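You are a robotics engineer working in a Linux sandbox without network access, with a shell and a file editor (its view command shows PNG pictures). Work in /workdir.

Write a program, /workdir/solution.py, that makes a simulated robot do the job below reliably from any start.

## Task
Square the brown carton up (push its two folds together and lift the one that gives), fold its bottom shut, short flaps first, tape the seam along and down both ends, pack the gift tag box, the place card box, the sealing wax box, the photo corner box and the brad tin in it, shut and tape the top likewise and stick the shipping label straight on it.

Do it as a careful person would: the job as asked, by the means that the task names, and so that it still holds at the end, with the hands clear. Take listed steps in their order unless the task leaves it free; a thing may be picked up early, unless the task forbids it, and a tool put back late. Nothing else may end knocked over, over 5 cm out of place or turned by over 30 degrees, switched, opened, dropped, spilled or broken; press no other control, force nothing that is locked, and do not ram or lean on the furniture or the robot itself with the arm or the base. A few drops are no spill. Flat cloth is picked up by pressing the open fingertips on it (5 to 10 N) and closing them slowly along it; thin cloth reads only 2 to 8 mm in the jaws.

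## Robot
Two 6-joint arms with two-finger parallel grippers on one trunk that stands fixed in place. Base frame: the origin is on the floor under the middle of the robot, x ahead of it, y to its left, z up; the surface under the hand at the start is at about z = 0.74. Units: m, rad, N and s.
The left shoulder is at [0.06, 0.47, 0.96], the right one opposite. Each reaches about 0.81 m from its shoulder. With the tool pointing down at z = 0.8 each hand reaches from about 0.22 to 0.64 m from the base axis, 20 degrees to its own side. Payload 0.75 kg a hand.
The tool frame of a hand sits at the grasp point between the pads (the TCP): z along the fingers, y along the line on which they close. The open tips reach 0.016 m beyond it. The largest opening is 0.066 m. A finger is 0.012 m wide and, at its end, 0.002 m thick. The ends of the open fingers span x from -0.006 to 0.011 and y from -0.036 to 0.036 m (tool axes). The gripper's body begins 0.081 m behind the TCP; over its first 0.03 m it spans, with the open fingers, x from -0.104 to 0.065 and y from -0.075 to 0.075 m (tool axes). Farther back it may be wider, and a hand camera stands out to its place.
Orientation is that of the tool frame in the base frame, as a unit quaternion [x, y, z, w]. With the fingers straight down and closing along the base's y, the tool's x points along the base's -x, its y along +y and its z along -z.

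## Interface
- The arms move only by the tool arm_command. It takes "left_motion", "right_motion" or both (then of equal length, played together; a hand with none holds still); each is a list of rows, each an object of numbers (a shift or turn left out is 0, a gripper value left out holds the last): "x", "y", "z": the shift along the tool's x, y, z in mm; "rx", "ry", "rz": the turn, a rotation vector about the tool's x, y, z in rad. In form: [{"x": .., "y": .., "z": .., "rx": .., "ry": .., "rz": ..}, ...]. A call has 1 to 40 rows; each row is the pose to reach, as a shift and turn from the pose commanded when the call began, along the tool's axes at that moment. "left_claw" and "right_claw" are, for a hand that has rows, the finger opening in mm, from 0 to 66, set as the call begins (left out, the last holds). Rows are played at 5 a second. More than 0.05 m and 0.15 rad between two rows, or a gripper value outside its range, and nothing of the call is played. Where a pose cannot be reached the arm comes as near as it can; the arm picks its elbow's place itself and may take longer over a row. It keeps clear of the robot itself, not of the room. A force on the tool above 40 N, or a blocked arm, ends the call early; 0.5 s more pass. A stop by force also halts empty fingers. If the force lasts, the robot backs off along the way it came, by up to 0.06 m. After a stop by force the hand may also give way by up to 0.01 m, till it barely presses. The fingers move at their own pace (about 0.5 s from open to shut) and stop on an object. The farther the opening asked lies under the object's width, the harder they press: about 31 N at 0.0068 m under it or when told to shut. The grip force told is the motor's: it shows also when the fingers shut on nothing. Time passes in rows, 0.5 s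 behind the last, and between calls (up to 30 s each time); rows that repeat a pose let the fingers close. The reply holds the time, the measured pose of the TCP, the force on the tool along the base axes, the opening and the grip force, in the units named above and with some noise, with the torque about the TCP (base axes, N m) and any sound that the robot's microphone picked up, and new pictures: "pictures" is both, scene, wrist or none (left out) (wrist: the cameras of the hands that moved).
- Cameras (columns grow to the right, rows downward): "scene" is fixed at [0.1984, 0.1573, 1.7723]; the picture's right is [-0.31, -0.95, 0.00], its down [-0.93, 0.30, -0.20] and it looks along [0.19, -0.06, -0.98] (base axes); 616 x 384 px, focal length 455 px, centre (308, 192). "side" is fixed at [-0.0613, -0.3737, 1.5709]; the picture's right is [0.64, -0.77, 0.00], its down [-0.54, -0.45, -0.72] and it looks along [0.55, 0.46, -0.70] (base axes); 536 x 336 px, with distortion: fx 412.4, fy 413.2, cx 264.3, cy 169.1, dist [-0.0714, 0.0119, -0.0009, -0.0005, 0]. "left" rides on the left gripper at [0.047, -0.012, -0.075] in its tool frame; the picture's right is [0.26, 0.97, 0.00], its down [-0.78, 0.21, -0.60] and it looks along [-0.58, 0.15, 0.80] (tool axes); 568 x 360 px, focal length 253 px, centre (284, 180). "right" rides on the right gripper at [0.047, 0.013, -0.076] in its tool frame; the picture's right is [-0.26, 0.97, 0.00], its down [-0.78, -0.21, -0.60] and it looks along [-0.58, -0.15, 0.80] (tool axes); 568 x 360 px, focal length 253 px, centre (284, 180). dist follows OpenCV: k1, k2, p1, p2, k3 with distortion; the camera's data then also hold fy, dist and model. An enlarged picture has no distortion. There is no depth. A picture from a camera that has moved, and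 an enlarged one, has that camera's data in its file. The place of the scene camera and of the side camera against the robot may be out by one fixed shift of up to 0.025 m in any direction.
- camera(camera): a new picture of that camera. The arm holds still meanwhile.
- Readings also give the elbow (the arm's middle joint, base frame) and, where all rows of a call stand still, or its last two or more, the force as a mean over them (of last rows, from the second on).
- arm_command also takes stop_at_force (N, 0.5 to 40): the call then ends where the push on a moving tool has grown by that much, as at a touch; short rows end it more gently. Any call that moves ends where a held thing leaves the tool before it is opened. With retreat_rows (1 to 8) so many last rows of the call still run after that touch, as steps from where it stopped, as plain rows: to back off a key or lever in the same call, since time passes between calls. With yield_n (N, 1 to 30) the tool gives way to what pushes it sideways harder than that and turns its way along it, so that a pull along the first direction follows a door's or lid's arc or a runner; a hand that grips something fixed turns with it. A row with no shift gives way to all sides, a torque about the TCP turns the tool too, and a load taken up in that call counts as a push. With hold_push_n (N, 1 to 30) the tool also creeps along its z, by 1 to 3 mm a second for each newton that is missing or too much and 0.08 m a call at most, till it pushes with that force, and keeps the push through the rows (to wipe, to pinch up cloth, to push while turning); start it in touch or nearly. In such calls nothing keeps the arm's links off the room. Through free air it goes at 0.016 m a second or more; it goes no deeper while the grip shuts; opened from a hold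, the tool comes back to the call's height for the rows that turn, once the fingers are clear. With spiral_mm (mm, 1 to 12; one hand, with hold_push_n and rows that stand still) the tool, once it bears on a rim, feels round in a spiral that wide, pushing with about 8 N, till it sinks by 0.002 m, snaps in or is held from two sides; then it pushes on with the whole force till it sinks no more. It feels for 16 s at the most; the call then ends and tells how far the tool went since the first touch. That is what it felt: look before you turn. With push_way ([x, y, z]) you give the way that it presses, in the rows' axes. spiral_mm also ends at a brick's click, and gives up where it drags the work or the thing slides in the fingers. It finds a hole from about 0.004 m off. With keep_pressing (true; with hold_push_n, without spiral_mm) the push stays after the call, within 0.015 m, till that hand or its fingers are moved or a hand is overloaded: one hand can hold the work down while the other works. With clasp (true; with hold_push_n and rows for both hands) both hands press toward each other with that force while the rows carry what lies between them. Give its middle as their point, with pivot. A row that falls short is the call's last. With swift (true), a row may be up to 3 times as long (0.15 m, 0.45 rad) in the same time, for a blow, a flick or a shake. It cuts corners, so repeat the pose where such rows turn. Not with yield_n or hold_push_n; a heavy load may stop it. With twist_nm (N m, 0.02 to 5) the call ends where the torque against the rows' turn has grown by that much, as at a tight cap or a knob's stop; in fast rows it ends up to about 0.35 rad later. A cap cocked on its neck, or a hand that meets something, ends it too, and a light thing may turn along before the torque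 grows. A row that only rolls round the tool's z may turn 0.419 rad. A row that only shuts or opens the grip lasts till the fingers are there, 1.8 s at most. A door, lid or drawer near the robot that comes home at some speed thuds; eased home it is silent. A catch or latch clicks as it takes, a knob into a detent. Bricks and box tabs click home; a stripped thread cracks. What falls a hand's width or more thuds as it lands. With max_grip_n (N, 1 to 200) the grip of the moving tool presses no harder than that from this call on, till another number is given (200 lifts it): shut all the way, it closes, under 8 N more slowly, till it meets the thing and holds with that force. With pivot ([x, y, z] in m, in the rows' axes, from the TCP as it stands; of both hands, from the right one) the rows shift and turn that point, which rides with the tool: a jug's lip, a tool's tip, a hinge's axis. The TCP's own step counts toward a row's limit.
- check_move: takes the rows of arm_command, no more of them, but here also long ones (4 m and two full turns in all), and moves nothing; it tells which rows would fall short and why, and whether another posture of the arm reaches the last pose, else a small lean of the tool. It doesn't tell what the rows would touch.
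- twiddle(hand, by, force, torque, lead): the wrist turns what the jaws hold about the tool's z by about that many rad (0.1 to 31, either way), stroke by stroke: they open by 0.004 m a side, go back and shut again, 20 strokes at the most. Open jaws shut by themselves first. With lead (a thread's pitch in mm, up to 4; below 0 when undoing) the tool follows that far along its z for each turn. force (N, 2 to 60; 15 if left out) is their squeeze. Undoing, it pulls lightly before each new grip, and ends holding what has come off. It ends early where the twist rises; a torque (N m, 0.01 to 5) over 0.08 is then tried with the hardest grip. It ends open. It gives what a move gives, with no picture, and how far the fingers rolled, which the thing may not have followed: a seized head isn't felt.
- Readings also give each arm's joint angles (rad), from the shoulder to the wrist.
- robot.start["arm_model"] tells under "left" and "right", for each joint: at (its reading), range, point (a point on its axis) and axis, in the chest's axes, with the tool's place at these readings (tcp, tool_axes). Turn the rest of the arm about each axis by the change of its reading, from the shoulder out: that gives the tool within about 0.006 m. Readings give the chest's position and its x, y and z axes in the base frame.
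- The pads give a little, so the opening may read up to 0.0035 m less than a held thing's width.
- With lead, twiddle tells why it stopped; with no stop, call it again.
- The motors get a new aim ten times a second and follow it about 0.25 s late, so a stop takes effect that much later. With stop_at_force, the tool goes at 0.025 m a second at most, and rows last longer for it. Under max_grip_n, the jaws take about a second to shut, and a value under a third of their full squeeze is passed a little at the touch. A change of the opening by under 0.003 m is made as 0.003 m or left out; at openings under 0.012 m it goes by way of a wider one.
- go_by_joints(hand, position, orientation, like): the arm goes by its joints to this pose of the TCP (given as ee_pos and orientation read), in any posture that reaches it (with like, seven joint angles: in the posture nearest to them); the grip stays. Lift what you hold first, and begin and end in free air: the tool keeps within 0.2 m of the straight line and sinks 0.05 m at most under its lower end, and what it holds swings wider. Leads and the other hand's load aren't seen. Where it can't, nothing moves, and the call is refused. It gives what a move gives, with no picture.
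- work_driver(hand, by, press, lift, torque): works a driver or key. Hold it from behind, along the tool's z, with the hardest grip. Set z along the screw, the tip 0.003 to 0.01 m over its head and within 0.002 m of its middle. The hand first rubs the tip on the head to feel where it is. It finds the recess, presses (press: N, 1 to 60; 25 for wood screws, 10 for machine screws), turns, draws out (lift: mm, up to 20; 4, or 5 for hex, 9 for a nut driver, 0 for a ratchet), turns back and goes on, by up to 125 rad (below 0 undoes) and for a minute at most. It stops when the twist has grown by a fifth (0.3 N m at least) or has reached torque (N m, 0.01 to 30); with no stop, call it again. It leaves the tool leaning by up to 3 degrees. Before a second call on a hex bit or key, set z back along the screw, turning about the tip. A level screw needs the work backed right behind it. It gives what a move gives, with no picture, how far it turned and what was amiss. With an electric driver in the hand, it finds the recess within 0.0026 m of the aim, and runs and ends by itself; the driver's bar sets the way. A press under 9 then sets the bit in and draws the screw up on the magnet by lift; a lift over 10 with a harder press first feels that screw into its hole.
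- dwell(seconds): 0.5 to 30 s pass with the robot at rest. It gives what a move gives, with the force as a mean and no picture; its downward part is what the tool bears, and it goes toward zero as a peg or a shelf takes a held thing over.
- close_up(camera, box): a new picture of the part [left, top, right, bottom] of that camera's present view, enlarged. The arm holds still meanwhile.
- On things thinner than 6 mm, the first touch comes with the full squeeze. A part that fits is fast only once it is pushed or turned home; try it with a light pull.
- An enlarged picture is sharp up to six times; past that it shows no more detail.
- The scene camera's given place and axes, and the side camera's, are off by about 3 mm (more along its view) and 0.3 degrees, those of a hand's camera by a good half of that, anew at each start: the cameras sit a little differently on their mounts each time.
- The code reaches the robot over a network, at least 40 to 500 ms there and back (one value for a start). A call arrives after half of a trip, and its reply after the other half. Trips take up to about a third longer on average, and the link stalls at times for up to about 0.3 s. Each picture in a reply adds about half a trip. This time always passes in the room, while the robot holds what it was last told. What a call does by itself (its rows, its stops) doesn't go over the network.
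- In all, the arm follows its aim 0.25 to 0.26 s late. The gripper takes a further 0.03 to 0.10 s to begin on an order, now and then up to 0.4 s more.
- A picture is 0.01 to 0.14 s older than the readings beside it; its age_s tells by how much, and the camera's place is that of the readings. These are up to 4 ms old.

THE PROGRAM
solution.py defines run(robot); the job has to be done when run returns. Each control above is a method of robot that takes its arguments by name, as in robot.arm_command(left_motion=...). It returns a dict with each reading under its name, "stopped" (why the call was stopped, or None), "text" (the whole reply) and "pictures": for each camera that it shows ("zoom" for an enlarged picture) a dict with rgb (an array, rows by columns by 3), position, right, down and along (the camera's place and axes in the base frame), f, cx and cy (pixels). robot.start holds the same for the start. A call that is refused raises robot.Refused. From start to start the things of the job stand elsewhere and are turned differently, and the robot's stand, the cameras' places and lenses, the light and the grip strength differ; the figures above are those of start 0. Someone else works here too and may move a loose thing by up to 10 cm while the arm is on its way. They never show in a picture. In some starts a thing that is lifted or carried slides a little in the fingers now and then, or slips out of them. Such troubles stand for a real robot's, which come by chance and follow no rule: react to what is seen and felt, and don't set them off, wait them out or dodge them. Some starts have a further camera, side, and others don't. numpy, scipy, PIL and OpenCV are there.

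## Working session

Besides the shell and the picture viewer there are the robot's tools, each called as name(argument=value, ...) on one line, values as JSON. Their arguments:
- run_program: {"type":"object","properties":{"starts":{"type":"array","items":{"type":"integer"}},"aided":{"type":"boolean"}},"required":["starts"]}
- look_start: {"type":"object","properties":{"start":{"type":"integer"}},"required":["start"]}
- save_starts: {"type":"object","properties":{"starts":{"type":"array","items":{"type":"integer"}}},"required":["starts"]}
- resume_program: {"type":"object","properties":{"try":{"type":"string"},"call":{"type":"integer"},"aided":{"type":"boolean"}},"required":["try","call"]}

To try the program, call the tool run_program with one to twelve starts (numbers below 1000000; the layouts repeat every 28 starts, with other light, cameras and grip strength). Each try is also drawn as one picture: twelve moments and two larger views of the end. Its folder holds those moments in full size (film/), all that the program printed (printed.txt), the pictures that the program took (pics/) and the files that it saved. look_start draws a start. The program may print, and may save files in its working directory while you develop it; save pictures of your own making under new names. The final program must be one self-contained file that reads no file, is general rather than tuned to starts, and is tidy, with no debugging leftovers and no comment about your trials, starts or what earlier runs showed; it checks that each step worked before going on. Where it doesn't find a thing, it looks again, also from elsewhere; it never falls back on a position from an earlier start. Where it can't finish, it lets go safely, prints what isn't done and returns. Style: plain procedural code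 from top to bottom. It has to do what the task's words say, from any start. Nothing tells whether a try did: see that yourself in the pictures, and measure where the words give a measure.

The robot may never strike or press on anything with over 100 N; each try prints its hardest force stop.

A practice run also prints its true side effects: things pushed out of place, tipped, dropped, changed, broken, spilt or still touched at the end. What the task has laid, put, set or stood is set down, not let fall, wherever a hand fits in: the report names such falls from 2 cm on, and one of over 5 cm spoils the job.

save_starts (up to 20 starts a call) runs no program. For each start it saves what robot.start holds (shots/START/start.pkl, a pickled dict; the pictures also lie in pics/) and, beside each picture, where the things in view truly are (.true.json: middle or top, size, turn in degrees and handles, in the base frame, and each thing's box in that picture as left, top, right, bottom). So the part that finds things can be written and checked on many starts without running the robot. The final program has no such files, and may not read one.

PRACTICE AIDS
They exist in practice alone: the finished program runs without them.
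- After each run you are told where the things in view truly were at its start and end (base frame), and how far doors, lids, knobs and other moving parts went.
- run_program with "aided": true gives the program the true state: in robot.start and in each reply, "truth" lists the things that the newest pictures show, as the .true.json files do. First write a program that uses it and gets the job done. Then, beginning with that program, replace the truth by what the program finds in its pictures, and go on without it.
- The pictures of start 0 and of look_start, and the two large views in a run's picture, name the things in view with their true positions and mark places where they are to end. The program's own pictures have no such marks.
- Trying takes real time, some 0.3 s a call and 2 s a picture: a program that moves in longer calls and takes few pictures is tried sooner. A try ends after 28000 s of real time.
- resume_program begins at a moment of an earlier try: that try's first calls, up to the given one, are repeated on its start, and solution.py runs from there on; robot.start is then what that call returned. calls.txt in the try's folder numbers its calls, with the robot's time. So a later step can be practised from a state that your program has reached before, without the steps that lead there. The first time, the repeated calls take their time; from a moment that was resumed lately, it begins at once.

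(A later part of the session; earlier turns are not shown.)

```bash
cd /workdir && for s in 121 123; do echo == $s; tail -22 runs/181_start$s/log.txt | grep -v "carton" | cut -c1-150; tail -8 runs/181_start$s/moves.txt | cut -c1-130; done; grep -l "dropped" runs/*/printed.txt 2>/dev/null | head -3
```

```text
== 121
1172 fit_gun [177, 178] (' at 51 degrees', 14402, [511, -360, 103]) (' at 39 degrees', 11752, [509, -348, 105])
1178 SLIDE on its roll at 51 degrees tip [0.18 0.05 1.83] [ 511 -360  103] [ 534 -336   95]
1209 tape gun scene 180 [ 510 -321] 83.4 m0.92
1209 tape gun scene 181 [ 511 -321] 83.4 m0.93
1209 SLIDE flat  [-0.01  0.05  1.64] [ 511 -321   83] [ 513 -324   90]
1236 DRAG flat [ 511 -321   83] [ 559 -334   83]
1236 tape gun scene 183 [ 561 -331] 89.4 m0.93
1236 tape gun scene 184 [ 561 -331] 89.4 m0.97
1236 SLIDE flat  [0.06 0.05 1.75] [ 561 -331   89] [ 521 -327  103]
1236 SLIDE raising 0.08 [ 561 -331   89]
1236 SLIDE raising 0.08 [ 561 -331   89]
1251 tape gun right 186 [ 562 -331] 88.9 m0.95
1264 grip 187 F31 seat [ 0.7  0.  -0.4  0.7] w22.0 roller [-258 -200  -87] true [ 1.6  0.1 -0.1  0.4] [-259 -202  -87]
1270 grip 189 F32 seat [ 1.2 -0.  14.4  3. ] w22.0 roller [-36  56  93] true [ 1.  -0.  -0.3  1.4] [-37  55 108]
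1280 grip 191 F31 seat [ 2.2  0.  -1.1  1.6] w21.7 roller [-149   38  117] true [1.8 0.3 0.3 1.7] [-151   39  116]
1284 grip 193 F31 seat [-0.4  0.  -0.7 -0.4] w21.7 roller [-368 -126  -81] true [ 2.   0.1 -0.6  1.5] [-360 -122  -84]
1300 tape gun scene 195 [ 513 -336] -7.5 m0.95
1300 tape gun scene 196 [ 513 -335] -7.5 m0.98
1300 RESULT 2 C True 381
1255.9 634 r [ 587 -405  742] err [ 0.3 -0.1  1.6] push [0. 0. 0.] F [ 8. -1. 11.] w49.3
1257.3 635 r [ 587 -405  742] err [-1.1 -0.7  1.3] push [0. 0. 0.] F [16.  1. 13.] w22.3
1261.8 636 r [ 601 -382  913] err [-2.  -1.8 -1.7] push [0. 0. 0.] F [ 11.   7. -10.] w22.0
1263.5 637 r [ 601 -382  983] err [-1.  -0.8  0.7] push [0. 0. 0.] F [  1.   1. -11.] w22.0
1287.0 654 r [ 486 -342  943] err [-1.5 -0.9  1.8] push [0. 0. 0.] F [ 3. -2. -1.] w21.7
1293.3 655 r [ 436 -352  744] err [0.7 0.3 1.6] push [0. 0. 0.] F [2. 1. 3.] w21.7
1294.6 656 r [ 436 -352  744] err [ 0.4 -0.1 -0.3] push [0. 0. 0.] F [ 0.  0. 10.] w49.9
1296.6 657 r [ 436 -352  824] err [-2.3 -1.4 -3.6] push [0. 0. 0.] F [-1. -0. -8.] w49.9
== 123
1059 tape gun scene 161 [ 481 -350] 15.7 m0.12
1059 tape gun scene 162 [ 484 -350] 15.7 m0.13
1059 fit_gun [164] ('at -21 degrees', 1775, [580, -335, 90]) (' at -9 degrees', 1354, [579, -335, 86])
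1059 fit_gun [165] ('at -21 degrees', 7547, [581, -335, 90]) (' at -9 degrees', 5799, [581, -336, 86])
1073 fit_gun [165, 166] ('at -21 degrees', 15675, [581, -334, 90]) (' at -9 degrees', 12498, [582, -334, 85])
1080 SLIDE on its roll at -21 degrees tip [0.05 0.06 2.46] [ 581 -334   90] [ 595 -482   32]
1106 tape gun scene 168 [ 585 -479] 34.0 m0.94
1106 tape gun scene 169 [ 585 -479] 34.0 m0.97
1106 SLIDE flat  [0.05 0.05 2.39] [ 585 -479   34] [ 579 -340   46]
1106 SLIDE raising 0.20 [ 585 -479   34]
1106 SLIDE raising 0.20 [ 585 -479   34]
1122 tape gun right 171 [ 586 -480] 33.0 m0.94
1140 grip 172 F27 seat [ 3.5 -0.   0.3  1. ] w22.9 roller [-539  260  -94] true [ 4.2 -1.2  0.1  2. ] [-536  263  -97]
1146 grip 174 F27 seat [ 6.6 -0.   0.7  0.7] w22.9 roller [  1  33 105] true [ 7.7 -0.1  1.5 -0.2] [  1  31 104]
1156 grip 176 F27 seat [ 8.1 -0.   0.2  1.1] w22.9 roller [-76 109 119] true [ 7.8 -0.7  0.7  0.2] [-78 108 118]
1161 grip 178 F27 seat [ 8.7 -0.  -0.7  1.5] w22.7 roller [-180  235  -86] true [ 8.7 -0.6  1.   1.8] [-180  232  -87]
1178 tape gun scene 180 [ 494 -233] 9.5 m0.91
1178 tape gun scene 181 [ 494 -233] 10.0 m0.93
1178 RESULT 3 C True 118
1126.9 598 r [ 538 -542  742] err [ 1.7 -1.   2.8] push [0. 0. 0.] F [ 7. -1. 16.] w49.9
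1133.0 599 r [ 538 -542  742] err [ 0.2 -0.8  2.6] push [0. 0. 0.] F [ 2. -2. 18.] w23.8
1138.0 600 r [ 492 -585  894] err [-0.9  1.5 -3.3] push [0. 0. 0.] F [-14.  -3.   0.] w22.9
1139.7 601 r [ 492 -585  964] err [ 2.5  1.5 -3.3] push [0. 0. 0.] F [ -0.  -1. -11.] w22.9
1163.4 618 r [ 306 -298  943] err [ 1.  -0.6  3.1] push [0. 0. 0.] F [2. 2. 0.] w22.9
1170.8 619 r [ 425 -272  743] err [-0.4 -0.4  1.9] push [0. 0. 0.] F [-9. -4.  5.] w22.9
1172.1 620 r [ 425 -272  743] err [ 0.8 -0.8  1. ] push [0. 0. 0.] F [-8. -4.  8.] w49.9
1174.1 621 r [ 425 -272  823] err [-0.6 -2.  -2.5] push [0. 0. 0.] F [-1.  0. -7.] w49.9
```

```bash
cd /workdir; ls; ls tmp | head -50; diff -r src src_bak_180 | head -100; wc -l src/*.py
```

```text
__pycache__
dev
lg
lq
mc
mk
pics
runs
sh
shots
sm
solution.py
src
src_bak_128
src_bak_162
src_bak_167
src_bak_173
src_bak_175
src_bak_180
start0
tmp
005_start13.fit
005_start5.fit
a.png
b.png
base.py
c1.py
c10.py
c11.py
c12.py
c2.py
c3.py
c4.py
c5.py
c6.py
c7.py
c8.py
c9.py
cl.py
collect.py
collect2.py
drop.py
e.py
e1.py
e2.py
edge.py
extra.py
extra_gun.py
extra_items.py
f1.py
f2.py
f3.py
f4.py
g1.py
g2.py
g3.py
h1.py
hull.pkl
k1.py
k2.py
k3.py
l1.py
l2.py
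l3.py
l4.py
m.png
m0.png
m12.png
m18.png
m6.png
p1.py
diff -r src/p7_taping.py src_bak_180/p7_taping.py
391,396c391,395
<     top = np.r_[spot[:2], body[32:64, 2].max() - 0.002]
<     hand = min(SIDE, key=lambda hand: np.linalg.norm(top - SHOULDER[hand]) + 0.03 * SIDE[hand])
<     line, rim = bearing(top - SHOULDER[hand]), 0.015 if 'on its' in GUN['rest'] else 0.035
<     way = choose(hand, [[touch(start + step, tool(line + turn, tilt)) for step in (0.08 * Z, 0, part * move)]
<                         for start in (top - 0.015 * unit(move), top - rim * heading(line)) for part in (1, 0.5)
<                         for tilt in (20, 35, 50, 62) for turn in (0, -30, 30, -15, 15)], 0, skip, 0.04)
---
>     start = np.r_[spot[:2], body[32:64, 2].max() - 0.002] - 0.015 * unit(move)
>     hand = min(SIDE, key=lambda hand: np.linalg.norm(start - SHOULDER[hand]) + 0.03 * SIDE[hand])
>     points = [start + 0.08 * Z, start, start + move]
>     way = choose(hand, [[touch(p, tool(bearing(start - SHOULDER[hand]) + turn, tilt)) for p in points]
>                         for tilt in (20, 35, 50, 62) for turn in (0, -30, 30)], 0, skip)
405c404
<     remember('tape gun', spot + (way[2] - way[1])[:3, 3])
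---
>     remember('tape gun', spot + move)
   195 src/p1_core.py
   374 src/p2_motion.py
   280 src/p3_camera.py
   374 src/p4_seeing.py
   367 src/p5_carton.py
    88 src/p6_flaps.py
   550 src/p7_taping.py
   324 src/p8_packing.py
    63 src/p9_run.py
  2615 total
```

```bash
cd /workdir; grep -n "def search_gun" -A70 src/p7_taping.py; grep -n "def look_down" -A45 src/p4_seeing.py
```

```text
209:def search_gun():
210-    """Find the gun after a fall, however it has come to rest."""
211-    def best(pictures, guess, reach):
212-        return max((fit_gun(pictures, rest, guess, reach) for rest in GUN_RESTS), key=lambda fit: fit[0])
213-
214-    park()
215-    see_carton()
216-    middle = np.r_[STATE['mat'] - [0, 0.2], 0]
217-    for step in None, (-0.1, -0.25), (0.1, -0.15), (-0.1, 0.05), (0.1, 0.1):
218-        wide = look_down(middle[:2] + step) if step else look_at(around(middle, 0.35), 0)
219-        spot = best([wide], middle, 0.45)[1]
220-        BLOCKS['tape gun'] = [part_of(spot, -0.03, 0, 0.17, 0.07, 0.9)]
221-        park()
222-        pictures = [look_at(around(spot, 0.18), 0)]
223-        score, spot, rest = best(pictures, spot, 0.06)
224-        if score > 500:
225-            break
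226-    else:
227-        raise Failed('the tape gun is not to be seen')
228-    _, spot, GUN['rest'] = best(pictures + [look_down(spot)], spot, 0.06)
229-    park()
230-    remember('tape gun', spot)
231-    if GUN['rest'] != 'flat':
232-        BLOCKS['tape gun'] = [bounding(spot, part) for part in np.split(apply(resting_gun(spot, GUN['rest']), GUN_BODY), (32, 64))]
233-
234-
235-def look_for_gun():
236-    """Tells whether the gun lies flat where it belongs. If someone has moved it from there, it belongs where it lies now."""
237-    spot, match = glance('tape gun', SPOT['tape gun'], 0.13, 40)
238-    if match > 0.65:
239-        GUN['rest'] = 'flat'
240-        remember('tape gun', spot)
241-    else:
242-        search_gun()
243-    spot = SPOT['tape gun']
244-    if 'place' not in GUN or GUN['rest'] == 'flat' and apart(spot, GUN.get('left at', spot)) > 0.02:
245-        GUN['place'] = spot
246-    shift, turn = gap(*[resting_gun(x, rest) @ pose(GUN_CENTRE) for x, rest in ((spot, GUN['rest']), (GUN['place'], 'flat'))])
247-    GUN.pop('left at', None)
248-    if shift < 0.028 and turn < 20 * DEG:
249-        GUN['left at'] = spot
250-    return 'left at' in GUN
251-
252-
253-def pick_gun():
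254-    for _ in range(5):
255-        (over, down, *up, away), _ = plan_raising(SPOT['tape gun'], GUN_GRIP)
256-        travel('right', over)
257-        jaws(right=0.05)
258-        if still_in_view('tape gun', 'right'):
259-            GUN.pop('left at', None)
260-            play({'right': down})
261-            settle('right')
262-            jaws(right=0)
263-            if 0.018 < width('right') < 0.027:
264-                break
265-            jaws(right=0.05)
266-            play({'right': np.vstack([down[::-1], over])})
267-        park('right')
268-        look_for_gun()
269-    else:
270-        raise Failed('the tape gun could not be picked up')
271-    GUN['seat'] = np.array([0., 0, 4, 2])
272-    del BLOCKS['tape gun']
273-    bear(3)
274-    play({'right': np.vstack(up)})
275-    bear(GUN_WEIGHT)
276-    play({'right': away})
277-    check_grip()
278-    for q in carry_stops(away[-1]):
279-        hop('right', q)
213:def look_down(spot):
214-    """A picture of the table round a spot, from the camera of the hand on that side."""
215-    hand = 'left' if spot[1] > 0 else 'right'
216-    turn = bearing(np.r_[spot[:2], 0] - SHOULDER[hand])
217-    if len(ARM[hand]['held']):
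218-        return CAMERA['scene']['whole']
219-    approach(hand, choose(hand, [[tip(np.r_[spot[:2], 0.97] - back * heading(turn), tool(turn, tilt))]
220-                                 for back, tilt in ((0.02, -10), (0.06, 0), (0.12, 15), (0.22, 35))], 0.066), 0.066)
221-    return take(hand)
222-
223-
224-def glance(name, guess, reach, swing):
225-    """Where the scene camera shows a thing, seen first widely and then close up, and how well it matches there."""
226-    body = np.vstack([points for _, points in shape_of(name)[0]])
227-    spot = find(name, look_at(around(guess, reach + np.abs(body[:, :2]).max() / 2), 0), guess, reach, swing)[0]
228-    return find(name, look_at(apply(placed(spot), body), 0.04), spot, 0.03, 8)
229-
230-
231-def look_for(name, guess=None, reach=0.13, swing=40):
232-    """Find a thing with the scene camera, if need be with the hands away, and then with a hand's camera."""
233-    guess, enough = SPOT[name] if guess is None else guess, LABEL_MATCH if name == 'label' else 0.3
234-    for wider in (0, 0.1):
235-        spot, match = glance(name, guess, reach + wider, swing)
236-        if match > enough:
237-            return remember(name, spot)
238-        park(*[hand for hand in SIDE if not len(ARM[hand]['held'])])
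239-    for step in (0, 0), (0, 0.08), (0, -0.08), (0.08, 0), (-0.08, 0):
240-        spot = find(name, look_down(np.add(guess[:2], step)), guess, reach + 0.05, swing)[0]
241-        spot, match = find(name, look_down(spot), spot, 0.03, 16)
242-        if match > enough:
243-            return remember(name, spot)
244-    raise Failed(f'the {name} is not to be seen')
245-
246-
247-def apart(a, b):
248-    """How far two spots are from each other, a degree counting as 2 mm."""
249-    return np.linalg.norm(np.subtract(a[:2], b[:2])) + 0.002 * abs(a[2] - b[2])
250-
251-
252-def still_in_view(name, hand):
253-    """From over a thing, see whether it has stayed where it was: with the hand's camera or, in doubt, the scene camera."""
254-    before = SPOT[name]
255-    for look in (lambda: take(hand), lambda: look_at(around(before, 0.1), 0)):
256-        spot, match = find(name, look(), before)
257-        along, across, _ = np.abs(apply(inverse(placed(before)), np.r_[spot[:2], 0]))
258-        if match > 0 and along < 0.012 and across < 0.005 and abs(spot[2] - before[2]) < 8:
```

```bash
cd /workdir; ls runs/181_start132 | head; grep -n -i "fit_gun\|RESULT\|cannot\|drop" runs/181_start132/printed.txt | tail -30; echo ----; grep -n -i "fit_gun\|RESULT\|cannot\|drop" runs/181_start134/printed.txt | tail -30
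```

```text
calls.txt
film
film.png
log.txt
marks
moves.txt
pics
pics.pkl
printed.txt
show_001.jpg
1:DROPS ['A108', 'D216', 'C100', 'BSTUCK']
----
1:DROPS ['A53', 'CSTUCK']
```

```bash
cd /workdir; sed -n 130,208p src/p7_taping.py; sed -n 280,470p src/p7_taping.py
```

```text
              for askew in (0, 12) for pull in (-0.02, 0.02, 0.06) for turn in turns]
    best = best_plan(margins, starts, [5, 0.02, 12, 12])
    margin = min(margins(best))
    return path_of(best, 0.015) if margin > -1 else None, margin


def bear(weight):
    """The right arm takes over so much of the gun's weight."""
    grip = gripped(GUN['seat'])
    ARM['right']['load'] = (apply(grip, GUN_CENTRE) * (weight == GUN_WEIGHT), weight * Z)
    ARM['right']['held'] = apply(grip, GUN_BODY) if weight else np.zeros((0, 3))


def gripped(x):
    """The gun's frame in the hand's, if it has pitched and twisted by x[:2] degrees and slid by x[2:] mm."""
    return pose([x[2] / 1000, 0, x[3] / 1000], rot(Z, x[1] * DEG) @ rot(Y, -x[0] * DEG)) @ GUN_GRIP


def gun_parts(picture, T):
    """The blue handle and hub, the orange roll and the shiny side plate, which may show any colour; nearer ones last."""
    eye = apply(inverse(T), picture['pose'][:3, 3])
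    handle = np.vstack([corners((0.172, 0.29), (0.022, 0.044), (-0.0145, 0.0145)), corners((0.167, 0.294), (0.026, 0.04), (-0.01, 0.01))])
    parts = [(2, disc(0.106, 0.06, 0.053, (-0.024, 0.024))), (1, disc(0.106, 0.06, 0.035, (0.024 * np.sign(eye[2]),)))]
    parts.insert(2 * int(eye[0] > 0.16), (1, handle))
    if eye[2] > 0.027:
        parts.append((3, np.vstack([disc(0, 0, 0.015, (0.027,)), disc(0.106, 0.06, 0.03, (0.027,)), corners((0.19,), (0.02, 0.046), (0.027,))])))
    return [(number, apply(T, points)) for number, points in parts]


def fit_grip(pictures, T, guess):
    clues = [[clue(picture, names) for names in ('blue', 'orange wood')] for picture in pictures]
    for picture, fields in zip(pictures, clues):
        image = paint(picture, gun_parts(picture, T @ gripped(guess)))
        for number, weight in enumerate((1, 0.4)):
            fields[number] = fields[number] * weight / (np.count_nonzero(image == number + 1) + 2000)

    def score(x):
        seen = sum(agreement(picture, gun_parts(picture, T @ gripped(x)), fields)[0] for picture, fields in zip(pictures, clues))
        return seen - 0.002 * np.sum(np.minimum(((x - [guess[0], 0, guess[2], guess[3]]) / [15, 1.5, 10, 4]) ** 2, [25, 400, 25, 25]))

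    slid = max((guess + [pitch, 0, along, out] for pitch in (-12, 0, 12) for along in (0, 30, 60, 90) for out in (0, 16, 32)), key=score)
    x = max((climb(score, start, [4, 1, 4, 2], 2) for start in (guess, guess + [10, 0, 0, 0], slid)), key=score)
    return minimize(lambda y: -score(y), x, method='Nelder-Mead', options=dict(initial_simplex=x + 2 * np.eye(5, 4), maxfev=150)).x


def see_grip():
    """See how the gun sits in the hand. Tells whether that is still as before."""
    T, before = actual('right'), GUN['seat']
    if not 0.012 < width('right') < 0.032:
        bear(0)
        raise Failed('the tape gun has left the hand')
    GUN['seat'] = fit_grip([take('right'), look_at(apply(T @ gripped(before), GUN_BODY), 0.06)], T, before) * [1, 0, 1, 1]
    bear(GUN_WEIGHT)
    return np.abs(GUN['seat'] - before).max() < 8


def check_grip():
    see_grip()
    if (np.abs(GUN['seat']) > [14, 1, 28, 16]).any():
        raise Failed('the tape gun has slid in the hand')


def fit_gun(pictures, rest, guess, reach):
    """How well the gun matches these pictures if it rests in this way, and its spot."""
    clues = [(unhidden(picture) & (ground_of(picture)[..., 0] > STATE['mat'][0] - 0.245))
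             * [clue(picture, 'blue'), clue(picture, 'orange') + share(picture, 'wood card')] for picture in pictures]

    def model(picture, spot):
        T = resting_gun(spot, rest)
        return gun_parts(picture, T) + [(2, apply(T, disc(0, 0, 0.0125, (-0.024, 0.024))))] * ('on its' in rest)

    def score(spot):
        return sum(agreement(picture, model(picture, spot), fields)[0] for picture, fields in zip(pictures, clues))

    spot = scan(pictures[0], lambda x: model(pictures[0], x), clues[0], np.array(guess, float), reach, np.arange(-180, 180, 10))
    spot = climb(score, spot, [0.008, 0.008, 5])
    return score(spot), spot, rest


    check_grip()


def put_gun_back():
    """Lay the gun down where it belongs, however it now sits in the hand."""
    if ARM['right']['q'][3] < 0 < ARM['right']['q'][4]:
        for q in carry_stops(ARM['right']['q']):
            hop('right', q)
    if ARM['right']['q'][4] < 0:
        travel('right', CARRY[2])
        hop('right', CARRY[1])
        hop('right', CARRY[0])
    see_grip()
    for _ in range(3):
        (over, down, *up, away), _ = plan_raising(GUN['place'], gripped(GUN['seat']))
        hop('right', away[-1])
        if see_grip():
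            break
        rise('right', by=0.06)
    play({'right': away[::-1]})
    bear(3)
    play({'right': np.vstack([down[-1], *up])[::-1]})
    bear(0)
    jaws(right=0.05)
    play({'right': np.vstack([down[::-1], over])})
    remember('tape gun', GUN['place'])
    park('right')


def handle_of(spot, rest):
    """Where the fingertips take the handle of the resting gun from above."""
    p = apply(resting_gun(spot, rest), [0.22, 0.033, 0])
    return np.r_[p[:2], max(p[2] - 0.011, TABLE + 0.006)]


def handling_ways(moves):
    """Ways to take the resting gun by its handle, make these moves with it and leave it."""
    spot, rest, ways = SPOT['tape gun'], GUN['rest'], []
    body = apply(resting_gun(spot, rest), GUN_BODY)
    for tilt in 0, 25, -25:
        for flip in 0, 180:
            grasp = tip(handle_of(spot, rest), tool(spot[2] + flip, tilt))
            hand = apply(grasp, hand_points('right', 0.05))
            if min(distance(hand, *box) for box in BLOCKS['tape gun'][:-1]) > 0.003:
                lowest = [min(apply(T, hand)[:, 2].min() - 0.003, apply(T, body)[:, 2].min() + 0.005) for T in moves]
                way = [shifted(T @ grasp, max(0, TABLE - z) * Z) for T, z in zip(moves, lowest)]
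                out = way[-1] @ pose(-0.05 * Z)
                ways.append([shifted(way[0], 0.09 * Z)] + way + [out, shifted(out, 0.1 * Z)])
    return ways


def about(point, axis, angle):
    return pose(point, rot(axis, angle * DEG)) @ pose(-point)


def astray(spot):
    """How far a spot is from the gun's place."""
    return apart(np.r_[spot[:2], wrap(spot[2] - GUN['place'][2], 360)], np.r_[GUN['place'][:2], 0])


def gun_move(x, tipping):
    """Draw the gun along the table by x[:2] and turn it by x[2]; then, if asked, roll it over by its handle until it tips.

    Gives the hand's way, what there is to spare for the hand and for the gun, and the spot at which the gun ends up."""
    spot, rest, skip = SPOT['tape gun'], GUN['rest'], ('table', 'tape gun')
    handle, roll = handle_of(spot, rest), GUN_RESTS[rest][2] * tipping
    edge = np.r_[handle[:2], TABLE] - 0.02 * np.sign(roll) * heading(spot[2] + 90)
    moves = [shifted(about(handle, Z, t * x[2]), t * np.r_[x[:2], 0]) for t in np.linspace(0, 1, 5)]
    moves += [moves[-1] @ about(edge, heading(spot[2]), angle) for angle in [*np.linspace(0, roll, 5)[1:], 90 * np.sign(roll)]]
    way, guns = choose('right', handling_ways(moves[:-1]), 0.05, skip), [T @ resting_gun(spot, rest) for T in moves]
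    free = [clearance(apply(T, GUN_BODY), skip) for T in guns]
    margins = [spare('right', way, 0.05, skip), 8 * (min(free[1:]) - min(0, free[0])),
               8 * (apply(guns[-1], GUN_CENTRE)[0] - STATE['mat'][0] + 0.215)]
    return way, margins, np.r_[apply(guns[-1], GUN_ROLL)[:2], bearing(-guns[-1][:3, 0])]


def plan_gun_move(tipping):
    """The move that takes the gun the nearest to its place without meeting anything."""
    def worth(x):
        _, margins, end = gun_move(x, tipping)
        return np.minimum(margins, 0.05) - 0.2 * astray(end)

    spot = SPOT['tape gun']
    home = np.r_[(handle_of(GUN['place'], 'flat') - handle_of(spot, GUN['rest']))[:2], wrap(GUN['place'][2] - spot[2], 360)]
    starts = [home, *corners((-0.08, 0, 0.08), (-0.08, 0, 0.08), (-50, 0, 50)), *(home * [a, a, b] for a in (0.5, 1) for b in (0, 0.5))]
    return gun_move(best_plan(worth, starts, [0.03, 0.03, 20]), tipping)


def handle_gun(way):
    approach('right', way, 0.05)
    go(0.008, right=way[1])
    jaws(right=0)
    if not 0.012 < width('right') < 0.036:
        raise Failed('the hand has missed the handle of the tape gun')
    go(0.01, 0.06, right=way[2:-2])
    jaws(right=0.05)
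    go(0.015, right=way[-2:])
    park('right')


def drag_gun():
    """Press shut fingertips on the gun's roll and draw it toward its place, to where the handle can be taken."""
    spot, skip = SPOT['tape gun'], ('table', 'tape gun')
    body, home = apply(resting_gun(spot, GUN['rest']), GUN_BODY), np.r_[(GUN['place'] - spot)[:2], 0]

    def worth(move):
        free = min(clearance(body + t * move, skip) for t in (0.4, 0.7, 1)) - min(0, clearance(body, skip))
        handling = max((spare('right', way, 0.05, skip) for way in handling_ways([pose(move)])), default=0)
        return min(0.1, 8 * free) + 0.3 * min(0.1, handling) - np.linalg.norm(home - move)

    move = max((length * heading(bearing(home) + turn) for length in (0.13, 0.09, 0.05) for turn in range(-90, 91, 30)), key=worth)
    top = np.r_[spot[:2], body[32:64, 2].max() - 0.002]
    hand = min(SIDE, key=lambda hand: np.linalg.norm(top - SHOULDER[hand]) + 0.03 * SIDE[hand])
    line, rim = bearing(top - SHOULDER[hand]), 0.015 if 'on its' in GUN['rest'] else 0.035
    way = choose(hand, [[touch(start + step, tool(line + turn, tilt)) for step in (0.08 * Z, 0, part * move)]
                        for start in (top - 0.015 * unit(move), top - rim * heading(line)) for part in (1, 0.5)
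                        for tilt in (20, 35, 50, 62) for turn in (0, -30, 30, -15, 15)], 0, skip, 0.04)
    approach(hand, way, 0)
    for up in np.arange(0.04, -0.001, -0.005):
        go(**{hand: shifted(way[1], up * Z)})
        if held_up(hand) > 0.006:
            break
    press(hand, shifted(way[1], (up + held_up(hand)) * Z), 9)
    go(0.008, **{hand: way[2]})
    rise(hand, by=0.08)
    remember('tape gun', spot + (way[2] - way[1])[:3, 3])
    park(hand)


def tidy_gun():
    """See that the gun lies flat where it belongs. The more tries that takes, the less room is asked for."""
    while not look_for_gun():
        if GUN['tries'] == 12:
            raise Failed('the tape gun could not be put back')
        least, flat = -0.03 * GUN['tries'], GUN['rest'] == 'flat'
        GUN['tries'] += 1
        see_carton()
        way, margins, end = plan_gun_move(not flat)
        stuck = min(margins) < least or flat and astray(end) > 0.03
        propped = clearance(apply(resting_gun(SPOT['tape gun'], GUN['rest']), GUN_BODY), ('table', 'tape gun', 'leaflet')) < -0.003
        if propped and GUN['tries'] % 2:
            drag_gun()
        elif stuck and flat and plan_raising(SPOT['tape gun'], GUN_GRIP)[1] > least:
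            pick_gun()
            put_gun_back()
        elif stuck and GUN['tries'] < 3 and SPOT['tape gun'][1] < SPOT['carton'][1] and apart(SPOT['carton'], PLACE['middle']) > 0.07:
            swing_to(PLACE['middle'])
        else:
            if stuck and not flat:
                way, margins, end = plan_gun_move(False)
            if margins[0] < least / 2 - 0.03 or ease('right', way)[1] is None:
                drag_gun()
            else:
                handle_gun(way)
                remember('tape gun', end)
    GUN['tries'] = 0


# ------------------------------------------------------------------ taping

def press(hand, T, force):
    """Come down on the carton at this pose and stay there, pressing."""
    go(0.015, **{hand: shifted(T, 0.018 * Z)})
    push(hand, -Z)
    go(0.01, **{hand: T})
    push(hand, -force * Z)
    go(hold=2, **{hand: T})


def roll(stations, step, force=(0, 0, 0)):
    """Take the gun's roller through these stations, pressing with this force."""
    grip = gripped(GUN['seat'])
    push('right', force, grip[:3, 3])
    go(step, right=rolling(SPOT['carton'], stations, grip))


def run_tape():
    """One strip, up the right-hand end wall and along most of the seam, while the left hand holds the carton.

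    It first holds it in the middle, so that the roller can't tip it, and later makes way for the roller."""
    approach('left', [shifted(holding(SPOT['carton']), up * Z) for up in (0.1, 0)], 0.066)
    if not still_there():
        raise Failed('the carton has been moved')
    spot, a = SPOT['carton'], heading(SPOT['carton'][2])
    go(left=shifted(holding(spot, 0.005), 0.09 * Z))
    press('left', holding(spot, 0.005), 12)
    expect_carton(STATE['stance'], spot, [90] * 4)
    travel('right', taping_path(spot)[0])
    roll(TO_WALL[:2], 0.03)
    check_grip()
    GUN['runs'] += 1
```

```bash
cd /workdir; grep -n -i "fit_gun\|RESULT\|cannot\|drop\|look_down\|search_gun" runs/181_start132/log.txt | tail -40 | cut -c1-220; echo ----; grep -n -i "fit_gun\|RESULT\|cannot\|drop\|look_down\|search_gun" runs/181_start134/log.txt | tail -30 | cut -c1-220; ls runs/181_start132/show* | tail -5; cat tmp/drop.py
```

```text
89: 506 fit_gun [88, 89] ('face down', 2957, [432, -335, -183]) (' at -9 degrees', 406, [411, -413, -164])
97: 551 fit_gun [94] ('face down', 522, [514, -290, -185]) ('on its back', 146, [786, -330, 0])
98: 551 fit_gun [95] ('face down', 1890, [515, -290, -185]) ('at -21 degrees', -70, [522, -355, -170])
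99: 564 fit_gun [95, 96] ('face down', 2796, [517, -291, -185]) ('at -21 degrees', -559, [516, -357, -170])
105: 614 fit_gun [101] ('at -21 degrees', 1231, [414, -275, -15]) ('on its back', 1228, [414, -278, -18])
106: 614 fit_gun [102] ('at -21 degrees', 3945, [414, -276, -16]) ('on its back', 3810, [415, -277, -16])
107: 627 fit_gun [102, 103] ('at -21 degrees', 9997, [415, -278, -16]) ('on its back', 9561, [415, -278, -17])
112: 659 RESULT 1 D True 216
123: 731 DROP C 0.75 [ 584 -203 1172]
125: 735 Failed drop2 see_grip Failed the tape gun has left the hand ['see_grip:2683', 'see_grip:1858']
126: 739 MARK drop2 call 404 real 1059
130: 739 fit_gun [122] (' at 51 degrees', 1016, [575, -178, 130]) (' at 39 degrees', 1015, [565, -166, 134])
131: 739 fit_gun [123] (' at 51 degrees', 4117, [573, -175, 129]) (' at 39 degrees', 4032, [566, -166, 133])
132: 752 fit_gun [123, 124] (' at 51 degrees', 10919, [573, -176, 129]) (' at 39 degrees', 10899, [566, -166, 135])
139: 785 fit_gun [129] (' at 51 degrees', 1110, [513, -293, 132]) (' at -9 degrees', 1088, [493, -271, 138])
140: 785 fit_gun [130] (' at 51 degrees', 3772, [511, -292, 132]) (' at -9 degrees', 3716, [494, -272, 136])
141: 797 fit_gun [130, 131] (' at 51 degrees', 11180, [511, -292, 130]) (' at 39 degrees', 8762, [502, -283, 135])
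146: 840 RESULT 2 C True 100
153: 871 DROP B 0.55 [ 455 -170 1157]
155: 875 Failed drop3 see_grip Failed the tape gun has left the hand ['see_grip:2683', 'see_grip:1858']
156: 879 MARK drop3 call 484 real 1285
161: 879 fit_gun [147] ('at -21 degrees', 62, [1022, -300, -119]) (' at -9 degrees', 1, [294, 103, 30])
162: 879 fit_gun [148] (' at 51 degrees', 532, [996, -350, -15]) ('at -21 degrees', 424, [1018, -313, -117])
163: 879 Failed drop3 tidy_gun Failed the right hand cannot reach [ 0.77 -0.38  0.98] ['tidy_gun:2089', 'look_for_gun:1920', 'search_gun:1906', 'look_down:1068', 'approach:496']
167: 879 fit_gun [152] ('at -21 degrees', 63, [1022, -300, -119]) ('l at 3 degrees', 1, [286, 102, 31])
168: 879 fit_gun [153] (' at 51 degrees', 516, [996, -340, -12]) ('at -21 degrees', 420, [1018, -313, -117])
169: 879 Failed drop3 tidy_gun Failed the right hand cannot reach [ 0.77 -0.37  0.98] ['tidy_gun:2089', 'look_for_gun:1920', 'search_gun:1906', 'look_down:1068', 'approach:496']
173: 879 fit_gun [157] ('at -21 degrees', 62, [1022, -300, -119]) (' at -9 degrees', 1, [293, 103, 30])
174: 879 fit_gun [158] (' at 51 degrees', 531, [996, -350, -15]) ('at -21 degrees', 419, [1018, -313, -117])
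175: 879 Failed drop3 tidy_gun Failed the right hand cannot reach [ 0.77 -0.38  0.98] ['tidy_gun:2089', 'look_for_gun:1920', 'search_gun:1906', 'look_down:1068', 'approach:496']
179: 879 fit_gun [162] ('at -21 degrees', 62, [1022, -300, -119]) ('flat', 1, [360, 158, -37])
180: 879 fit_gun [163] (' at 51 degrees', 516, [996, -340, -12]) ('at -21 degrees', 414, [1018, -313, -117])
181: 879 Failed drop3 tidy_gun Failed the right hand cannot reach [ 0.77 -0.37  0.98] ['tidy_gun:2089', 'look_for_gun:1920', 'search_gun:1906', 'look_down:1068', 'approach:496']
185: 879 fit_gun [167] ('at -21 degrees', 62, [1022, -300, -119]) (' at -9 degrees', 1, [293, 103, 30])
186: 879 fit_gun [168] (' at 51 degrees', 531, [996, -350, -15]) ('at -21 degrees', 423, [1018, -313, -117])
187: 879 Failed drop3 tidy_gun Failed the right hand cannot reach [ 0.77 -0.38  0.98] ['tidy_gun:2089', 'look_for_gun:1920', 'search_gun:1906', 'look_down:1068', 'approach:496']
191: 879 fit_gun [172] ('at -21 degrees', 61, [1022, -300, -119]) (' at -9 degrees', 1, [293, 103, 30])
192: 879 fit_gun [173] (' at 51 degrees', 535, [996, -350, -15]) ('at -21 degrees', 418, [1018, -313, -117])
193: 879 Failed drop3 tidy_gun Failed the right hand cannot reach [ 0.77 -0.38  0.98] ['tidy_gun:2089', 'look_for_gun:1920', 'search_gun:1906', 'look_down:1068', 'approach:496']
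194: 879 RESULT 3 B None 0
----
36: 331 DROP A 0.6 [ 410 -231 1023]
38: 334 Failed drop0 see_grip Failed the tape gun has left the hand ['see_grip:2683', 'see_grip:1858']
39: 339 MARK drop0 call 214 real 246
43: 339 fit_gun [49] ('at -21 degrees', 995, [294, -320, -118]) (' at -9 degrees', 874, [301, -323, -111])
44: 339 fit_gun [50] ('at -21 degrees', 3493, [296, -319, -118]) (' at -9 degrees', 2961, [302, -323, -111])
45: 352 fit_gun [50, 51] ('at -21 degrees', 10449, [297, -319, -118]) (' at -9 degrees', 7984, [296, -321, -113])
50: 393 RESULT 0 A True 53
57: 424 DROP C 0.23 [ 533 -231 1183]
59: 428 Failed drop1 see_grip Failed the tape gun has left the hand ['see_grip:2683', 'see_grip:1858']
60: 432 MARK drop1 call 264 real 384
64: 432 fit_gun [66] (' at -9 degrees', 10, [885, -328, 158]) (' at 15 degrees', 9, [873, -327, 158])
65: 432 fit_gun [67] ('l at 3 degrees', 1403, [1008, -341, 158]) ('at -21 degrees', 1384, [1011, -345, 155])
66: 432 Failed drop1 tidy_gun Failed the right hand cannot reach [ 0.78 -0.37  0.98] ['tidy_gun:2089', 'look_for_gun:1920', 'search_gun:1906', 'look_down:1068', 'approach:496']
70: 432 fit_gun [71] (' at -9 degrees', 10, [885, -330, 153]) ('l at 3 degrees', 9, [872, -325, 155])
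71: 432 fit_gun [72] ('at -21 degrees', 1423, [1005, -349, 149]) (' at -9 degrees', 1417, [1015, -357, 146])
72: 432 Failed drop1 tidy_gun Failed the right hand cannot reach [ 0.78 -0.38  0.98] ['tidy_gun:2089', 'look_for_gun:1920', 'search_gun:1906', 'look_down:1068', 'approach:496']
76: 432 fit_gun [76] (' at 27 degrees', 8, [899, -329, -195]) (' at 15 degrees', 8, [873, -324, -199])
77: 432 fit_gun [77] ('at -21 degrees', 1425, [1001, -345, -210]) ('l at 3 degrees', 1397, [967, -318, -194])
78: 432 Failed drop1 tidy_gun Failed the right hand cannot reach [ 0.77 -0.38  0.98] ['tidy_gun:2089', 'look_for_gun:1920', 'search_gun:1906', 'look_down:1068', 'approach:496']
82: 432 fit_gun [81] (' at -9 degrees', 12, [881, -328, 155]) (' at 51 degrees', 11, [890, -326, 170])
83: 432 fit_gun [82] ('at -21 degrees', 1381, [1008, -347, 149]) ('l at 3 degrees', 1334, [986, -331, 160])
84: 432 Failed drop1 tidy_gun Failed the right hand cannot reach [ 0.78 -0.38  0.98] ['tidy_gun:2089', 'look_for_gun:1920', 'search_gun:1906', 'look_down:1068', 'approach:496']
88: 432 fit_gun [86] (' at -9 degrees', 7, [830, -418, 160]) (' at 27 degrees', 7, [823, -412, -175])
89: 432 fit_gun [87] ('flat', 1922, [1047, -384, 213]) ('at -21 degrees', 1421, [1004, -348, 149])
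90: 432 Failed drop1 tidy_gun Failed the right hand cannot reach [ 0.82 -0.4   0.98] ['tidy_gun:2089', 'look_for_gun:1920', 'search_gun:1906', 'look_down:1068', 'approach:496']
94: 432 fit_gun [91] (' at -9 degrees', 8, [881, -328, 155]) ('l at 3 degrees', 8, [872, -325, 155])
95: 432 fit_gun [92] (' at -9 degrees', 1458, [1025, -360, 145]) ('at -21 degrees', 1426, [1008, -348, 150])
96: 432 Failed drop1 tidy_gun Failed the right hand cannot reach [ 0.8  -0.39  0.98] ['tidy_gun:2089', 'look_for_gun:1920', 'search_gun:1906', 'look_down:1068', 'approach:496']
97: 432 RESULT 1 C None 0
runs/181_start132/show_112.jpg
runs/181_start132/show_113.jpg
runs/181_start132/show_114.jpg
runs/181_start132/show_115.jpg
runs/181_start132/show_116.jpg
def experiment():
    rng = np.random.default_rng(int(abs(joints('left')).sum() * 1e4) + SEED)
    def tries(step):
        for _ in range(6):
            if not attempt(step): return True
            for _ in range(3):
                if not attempt(let_go): break
    if not SPOT:
        for step, _ in STEPS[:5]:
            DEV['stage'] = step.__name__
            if not tries(step): return
    else:
        DEV['stage'] = 'redo'; log('RESULT', tries(tidy_gun)); return
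    out = []
    for k in range(7):
        if clock() > 1000: break
        DEV['stage'] = 'drop%d' % k
        def ready(): tidy_gun(); line_up(); pick_gun()
        if not tries(ready): out.append('unready'); break
        path = taping_path(SPOT['carton'])
        kind = rng.choice(list('ABBCCD'))
        if kind == 'A':
            hop('right', CARRY[1]); hop('right', CARRY[0]); a, b = CARRY[0], plan_raising(GUN['place'], gripped(GUN['seat']))[0][-1][-1]
            if b[3] < 0: a, b = CARRY[0], CARRY[1]
        elif kind == 'B':
            i = rng.integers(2)
            if i == 0: hop('right', CARRY[1])
            a, b = CARRY[i + 1], CARRY[i]
        elif kind == 'C': a, b = CARRY[2], path[0]
        else: a, b = CARRY[2], path[-1] - [0, 0.15, 0, 0, 0, 0]
        f = rng.uniform(0.1, 0.9); hop('right', a + f * (b - a))
        end = (a, b)[rng.integers(2)]; q = ARM['right']['q']; n = max(1, min(5, int(np.abs(end - q).max() / 0.11)))
        log('DROP', kind, round(f, 2), np.round(apply(actual('right') @ gripped(GUN['seat']), GUN_CENTRE) * 1000).astype(int))
        try: play({'right': [q + (end - q) * min(1, 0.11 * (j + 1) / np.abs(end - q).max()) for j in range(n)]}, right_claw=34)
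        except Failed as e: log('drop stop', e)
        attempt(lambda: jaws(right=0.04)); attempt(lambda: jaws(right=0)); attempt(see_grip)
        for _ in range(3):
            if not attempt(let_go): break
        STATE['next'] = 5; mark('drop%d' % k); t0 = clock()
        ok = tries(tidy_gun)
        t = DEV['truth'].get('blue tape gun', {})
        log('RESULT', k, kind, ok, int(clock() - t0)); out.append('%s%d' % (kind, clock() - t0) if ok else kind + 'STUCK')
        if not ok: break
    print('DROPS', out)
_l = log
def log(*a):
    if str(a[0]) == 'FAILED': a = ('Failed',) + a[1:]
    _l(*a)
```

```bash
cd /workdir; python3 tmp/v2.py "181_start132:147,148" "181_start134:66,67" 2 616 2>&1 | tail -3; cat tmp/v2.py | head -30
```

```text
    save(tile(ims,int(sys.argv[2]),int(sys.argv[3])))
                  ~~~^^^^^^^^^^^^^
ValueError: invalid literal for int() with base 10: '181_start134:66,67'
exec(open('/workdir/dev/off.py').read())
ims=[]
for a in sys.argv[1].split():
    r,ids=a.split(':'); P=pickle.load(open(f'/workdir/runs/{r}/pics.pkl','rb'))
    for i in ids.split(','):
        im=cv2.imdecode(P[int(i)]['jpg'],1); cv2.putText(im,f'{r[4:]}:{i}',(4,22),0,0.7,(255,255,0),2); ims.append(im)
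save(tile(ims,int(sys.argv[2]),int(sys.argv[3])))
```

```bash
cd /workdir; python3 tmp/v2.py "181_start132:147,148 181_start134:66,67" 2 616 2>&1 | tail -3
```

```text
(no output)
```

View /workdir/tmp/a.png

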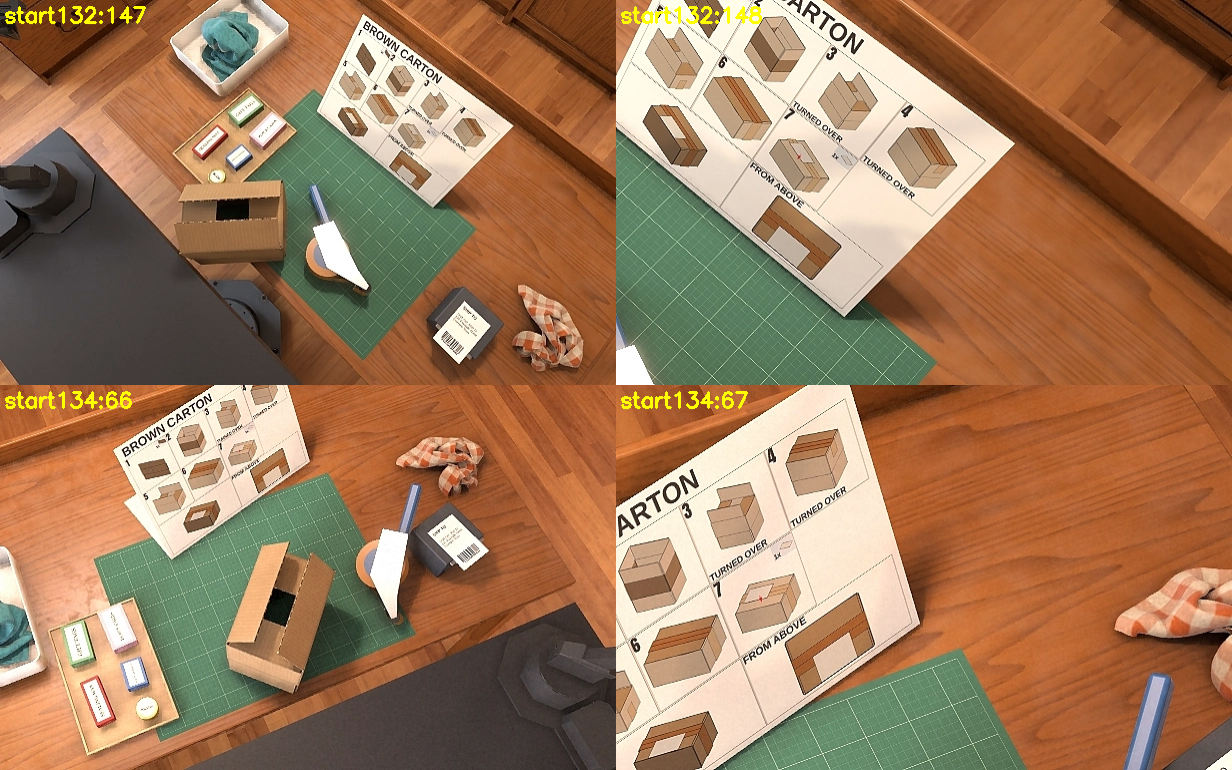

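```bash
cd /workdir; cat dev/off.py; grep -n "^def scan" -A32 src/p3_camera.py; grep -n "^def agreement" -A22 src/p3_camera.py; grep -n "^def clue" -A14 src/p3_camera.py;  grep -n "^def share" -A14 src/p3_camera.py; grep -n "^def unhidden" -A20 src/p*.py; ls runs/181_start132/marks runs/181_start134/marks
```

```text
import sys, pickle, glob, time
from PIL import Image
for _f in sorted(glob.glob('/workdir/src/p*.py')): exec(compile(open(_f).read(), _f, 'exec'))
np.set_printoptions(precision=4, suppress=True, linewidth=200)
for h in SIDE: ARM[h] = dict(offset=np.zeros(6), q=HOME.copy(), way=np.zeros(6), bias=np.zeros(6), lag=LAG.copy(), seen=[], load=NO_FORCE, push=NO_FORCE, held=np.zeros((0, 3)), opening=0.066)
DBG = False
def conv(name, shot, q=None):
    p = dict(camera=name, rgb=shot['rgb'], f=shot['f'], centre=np.array([shot['cx'], shot['cy']]) - 0.5, told=pose(shot['position'], frame(shot['along'], np.asarray(shot['right']))), joints=q)
    CAMERA.setdefault(name, dict(error=np.eye(4), balance=None)); p['pose'] = camera_pose(p); return p
def save(im, f='/workdir/tmp/a.png'): Image.fromarray(np.ascontiguousarray(im)).save(f)
def tile(ims, cols, w=380):
    ims = [cv2.resize(i, (w, int(w * 0.625)), interpolation=cv2.INTER_AREA) for i in ims]; ims += [ims[0] * 0] * (-len(ims) % cols)
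    return np.vstack([np.hstack(ims[k:k + cols]) for k in range(0, len(ims), cols)])
def calib(run, views=None, verbose=True):
    CAMERA.clear()
    for h in SIDE: ARM[h]['offset'] = np.zeros(6); MOUNT[h] = np.eye(4)
    d = pickle.load(open(run + '/data.pkl', 'rb')); t = time.time()
    P = {k: conv('scene', d[k]) for k in ('scene', 'mat', 'gun', 'tray')}; CAMERA['scene']['whole'] = P['scene']
    V = [conv(h, s, q) for i, (h, q, s) in enumerate(d['views']) if views is None or i % 6 in views]
    balance_on_mat([P['mat']])
    for h in SIDE: balance_on_mat([v for v in V if v['camera'] == h])
    mat = find_mat(P['scene'])
    for v in V + [P['mat']]: v['marks'] = grid_marks(v)
    R = {h: calibrate_arm(h, [v for v in V if v['camera'] == h], mat) for h in SIDE}
    grid = join_arms({h: R[h][0] for h in SIDE}); s = calibrate_scene(P['mat'], V, mat, grid)
    for p in P.values(): p['pose'] = camera_pose(p)
    if verbose:
        print(run[5:], 'L', np.round(ARM['left']['offset'] / DEG, 1), 'R', np.round(ARM['right']['offset'] / DEG, 1), 'grid', np.round(grid % 0.05 * 1000, 1), 'apart', np.round(wrap(R['left'][0] - R['right'][0], .05) * 1000), 'scene', np.round((P['mat']['pose'] - P['mat']['told'])[:3, 3] * 1000), round(s, 2), 'good', [int(R[h][1]) for h in SIDE], 't%.0f' % (time.time() - t))
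    return d, P, V, grid
def rect(p, z, x0, x1, y0, y1, res=0.0005, grid=0.02):
    xs = np.arange(x1, x0, -res); ys = np.arange(y1, y0, -res)
    u = project(p, corners(xs, ys, (z,))).reshape(len(xs), len(ys), 2).astype(np.float32)
    im = cv2.remap(p['rgb'], u[..., 0], u[..., 1], cv2.INTER_CUBIC)
    for x in np.arange(np.ceil(x0 / grid) * grid, x1, grid) if grid else []:
        r = int(round((x1 - x) / res)); im[r:r + 1, ::5] = (255, 255, 0); cv2.putText(im, f'{x:.2f}', (0, r), 0, 0.35, (255, 255, 0))
    for y in np.arange(np.ceil(y0 / grid) * grid, y1, grid) if grid else []:
        c = int(round((y1 - y) / res)); im[::5, c:c + 1] = (255, 255, 0); cv2.putText(im, f'{y:.2f}', (c, 10), 0, 0.3, (255, 255, 0))
    return im
def restore(run, stage=None):
    f = (sorted(glob.glob(f'/workdir/runs/{run}/marks/*{stage or ""}.pkl')) or [open(f'/workdir/runs/{run}/log.txt').readline().split()[2]])[-1]
    for k, v in pickle.load(open(f, 'rb'))[0].items(): globals()[k].update(v)
    P = pickle.load(open(f'/workdir/runs/{run}/pics.pkl', 'rb'))
    for p in P: p['rgb'] = cv2.imdecode(p['jpg'], 1)
    return P
def outline(p, parts, im=None, c=(255, 0, 255)):
    im = p['rgb'].copy() if im is None else im; L = paint(p, parts); im[cv2.dilate(L, np.ones((2, 2), np.uint8)) != cv2.erode(L, np.ones((2, 2), np.uint8))] = c; return im
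src/p4_seeing.py:136:def unhidden(picture):
src/p4_seeing.py-137-    """The pixels that the carton does not cover."""
src/p4_seeing.py-138-    return paint(picture, carton_parts(STATE['stance'], SPOT['carton']) if picture['camera'] == 'scene' and 'carton' in SPOT else []) == 0
src/p4_seeing.py-139-
src/p4_seeing.py-140-
src/p4_seeing.py-141-def mat_pixels(picture, margin):
src/p4_seeing.py-142-    """The pixels that show the mat and so much round it, or what stands before it."""
src/p4_seeing.py-143-    return paint(picture, [(1, corners(*[m + np.array([-1, 1]) * (s / 2 + margin) for m, s in zip(STATE['mat'], MAT_SIZE)], (TABLE,)))]) > 0
src/p4_seeing.py-144-
src/p4_seeing.py-145-
src/p4_seeing.py-146-def ground_of(picture, z=TABLE):
src/p4_seeing.py-147-    """For each pixel, the point at this height that it shows."""
src/p4_seeing.py-148-    return on_plane(picture, np.stack(np.indices(picture['rgb'].shape[:2])[::-1], -1), z)
src/p4_seeing.py-149-
src/p4_seeing.py-150-
src/p4_seeing.py-151-def was_free_of(picture, names):
src/p4_seeing.py-152-    """The pixels that show the tray, or a place that had none of these colours at the start."""
src/p4_seeing.py-153-    first = CAMERA['scene']['whole']
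src/p4_seeing.py-154-    coloured = sample(first, ndimage.maximum_filter(ndimage.median_filter(share(first, names), 3), 7), ground_of(picture, 0.77)) > 0.5
src/p4_seeing.py-155-    tray = paint(picture, [(1, apply(placed(SPOT['tray']), corners((-0.142, 0.142), (-0.097, 0.097), (0.751,))))])
src/p4_seeing.py-156-    return (tray > 0) | ~coloured & ~(mat_pixels(picture, 0.012) & ('mat' in names))
runs/181_start132/marks:
00276.4_drop0.pkl
00442.4_drop1.pkl
00739.3_drop2.pkl
00879.3_drop3.pkl

runs/181_start134/marks:
00339.2_drop0.pkl
00432.0_drop1.pkl
```

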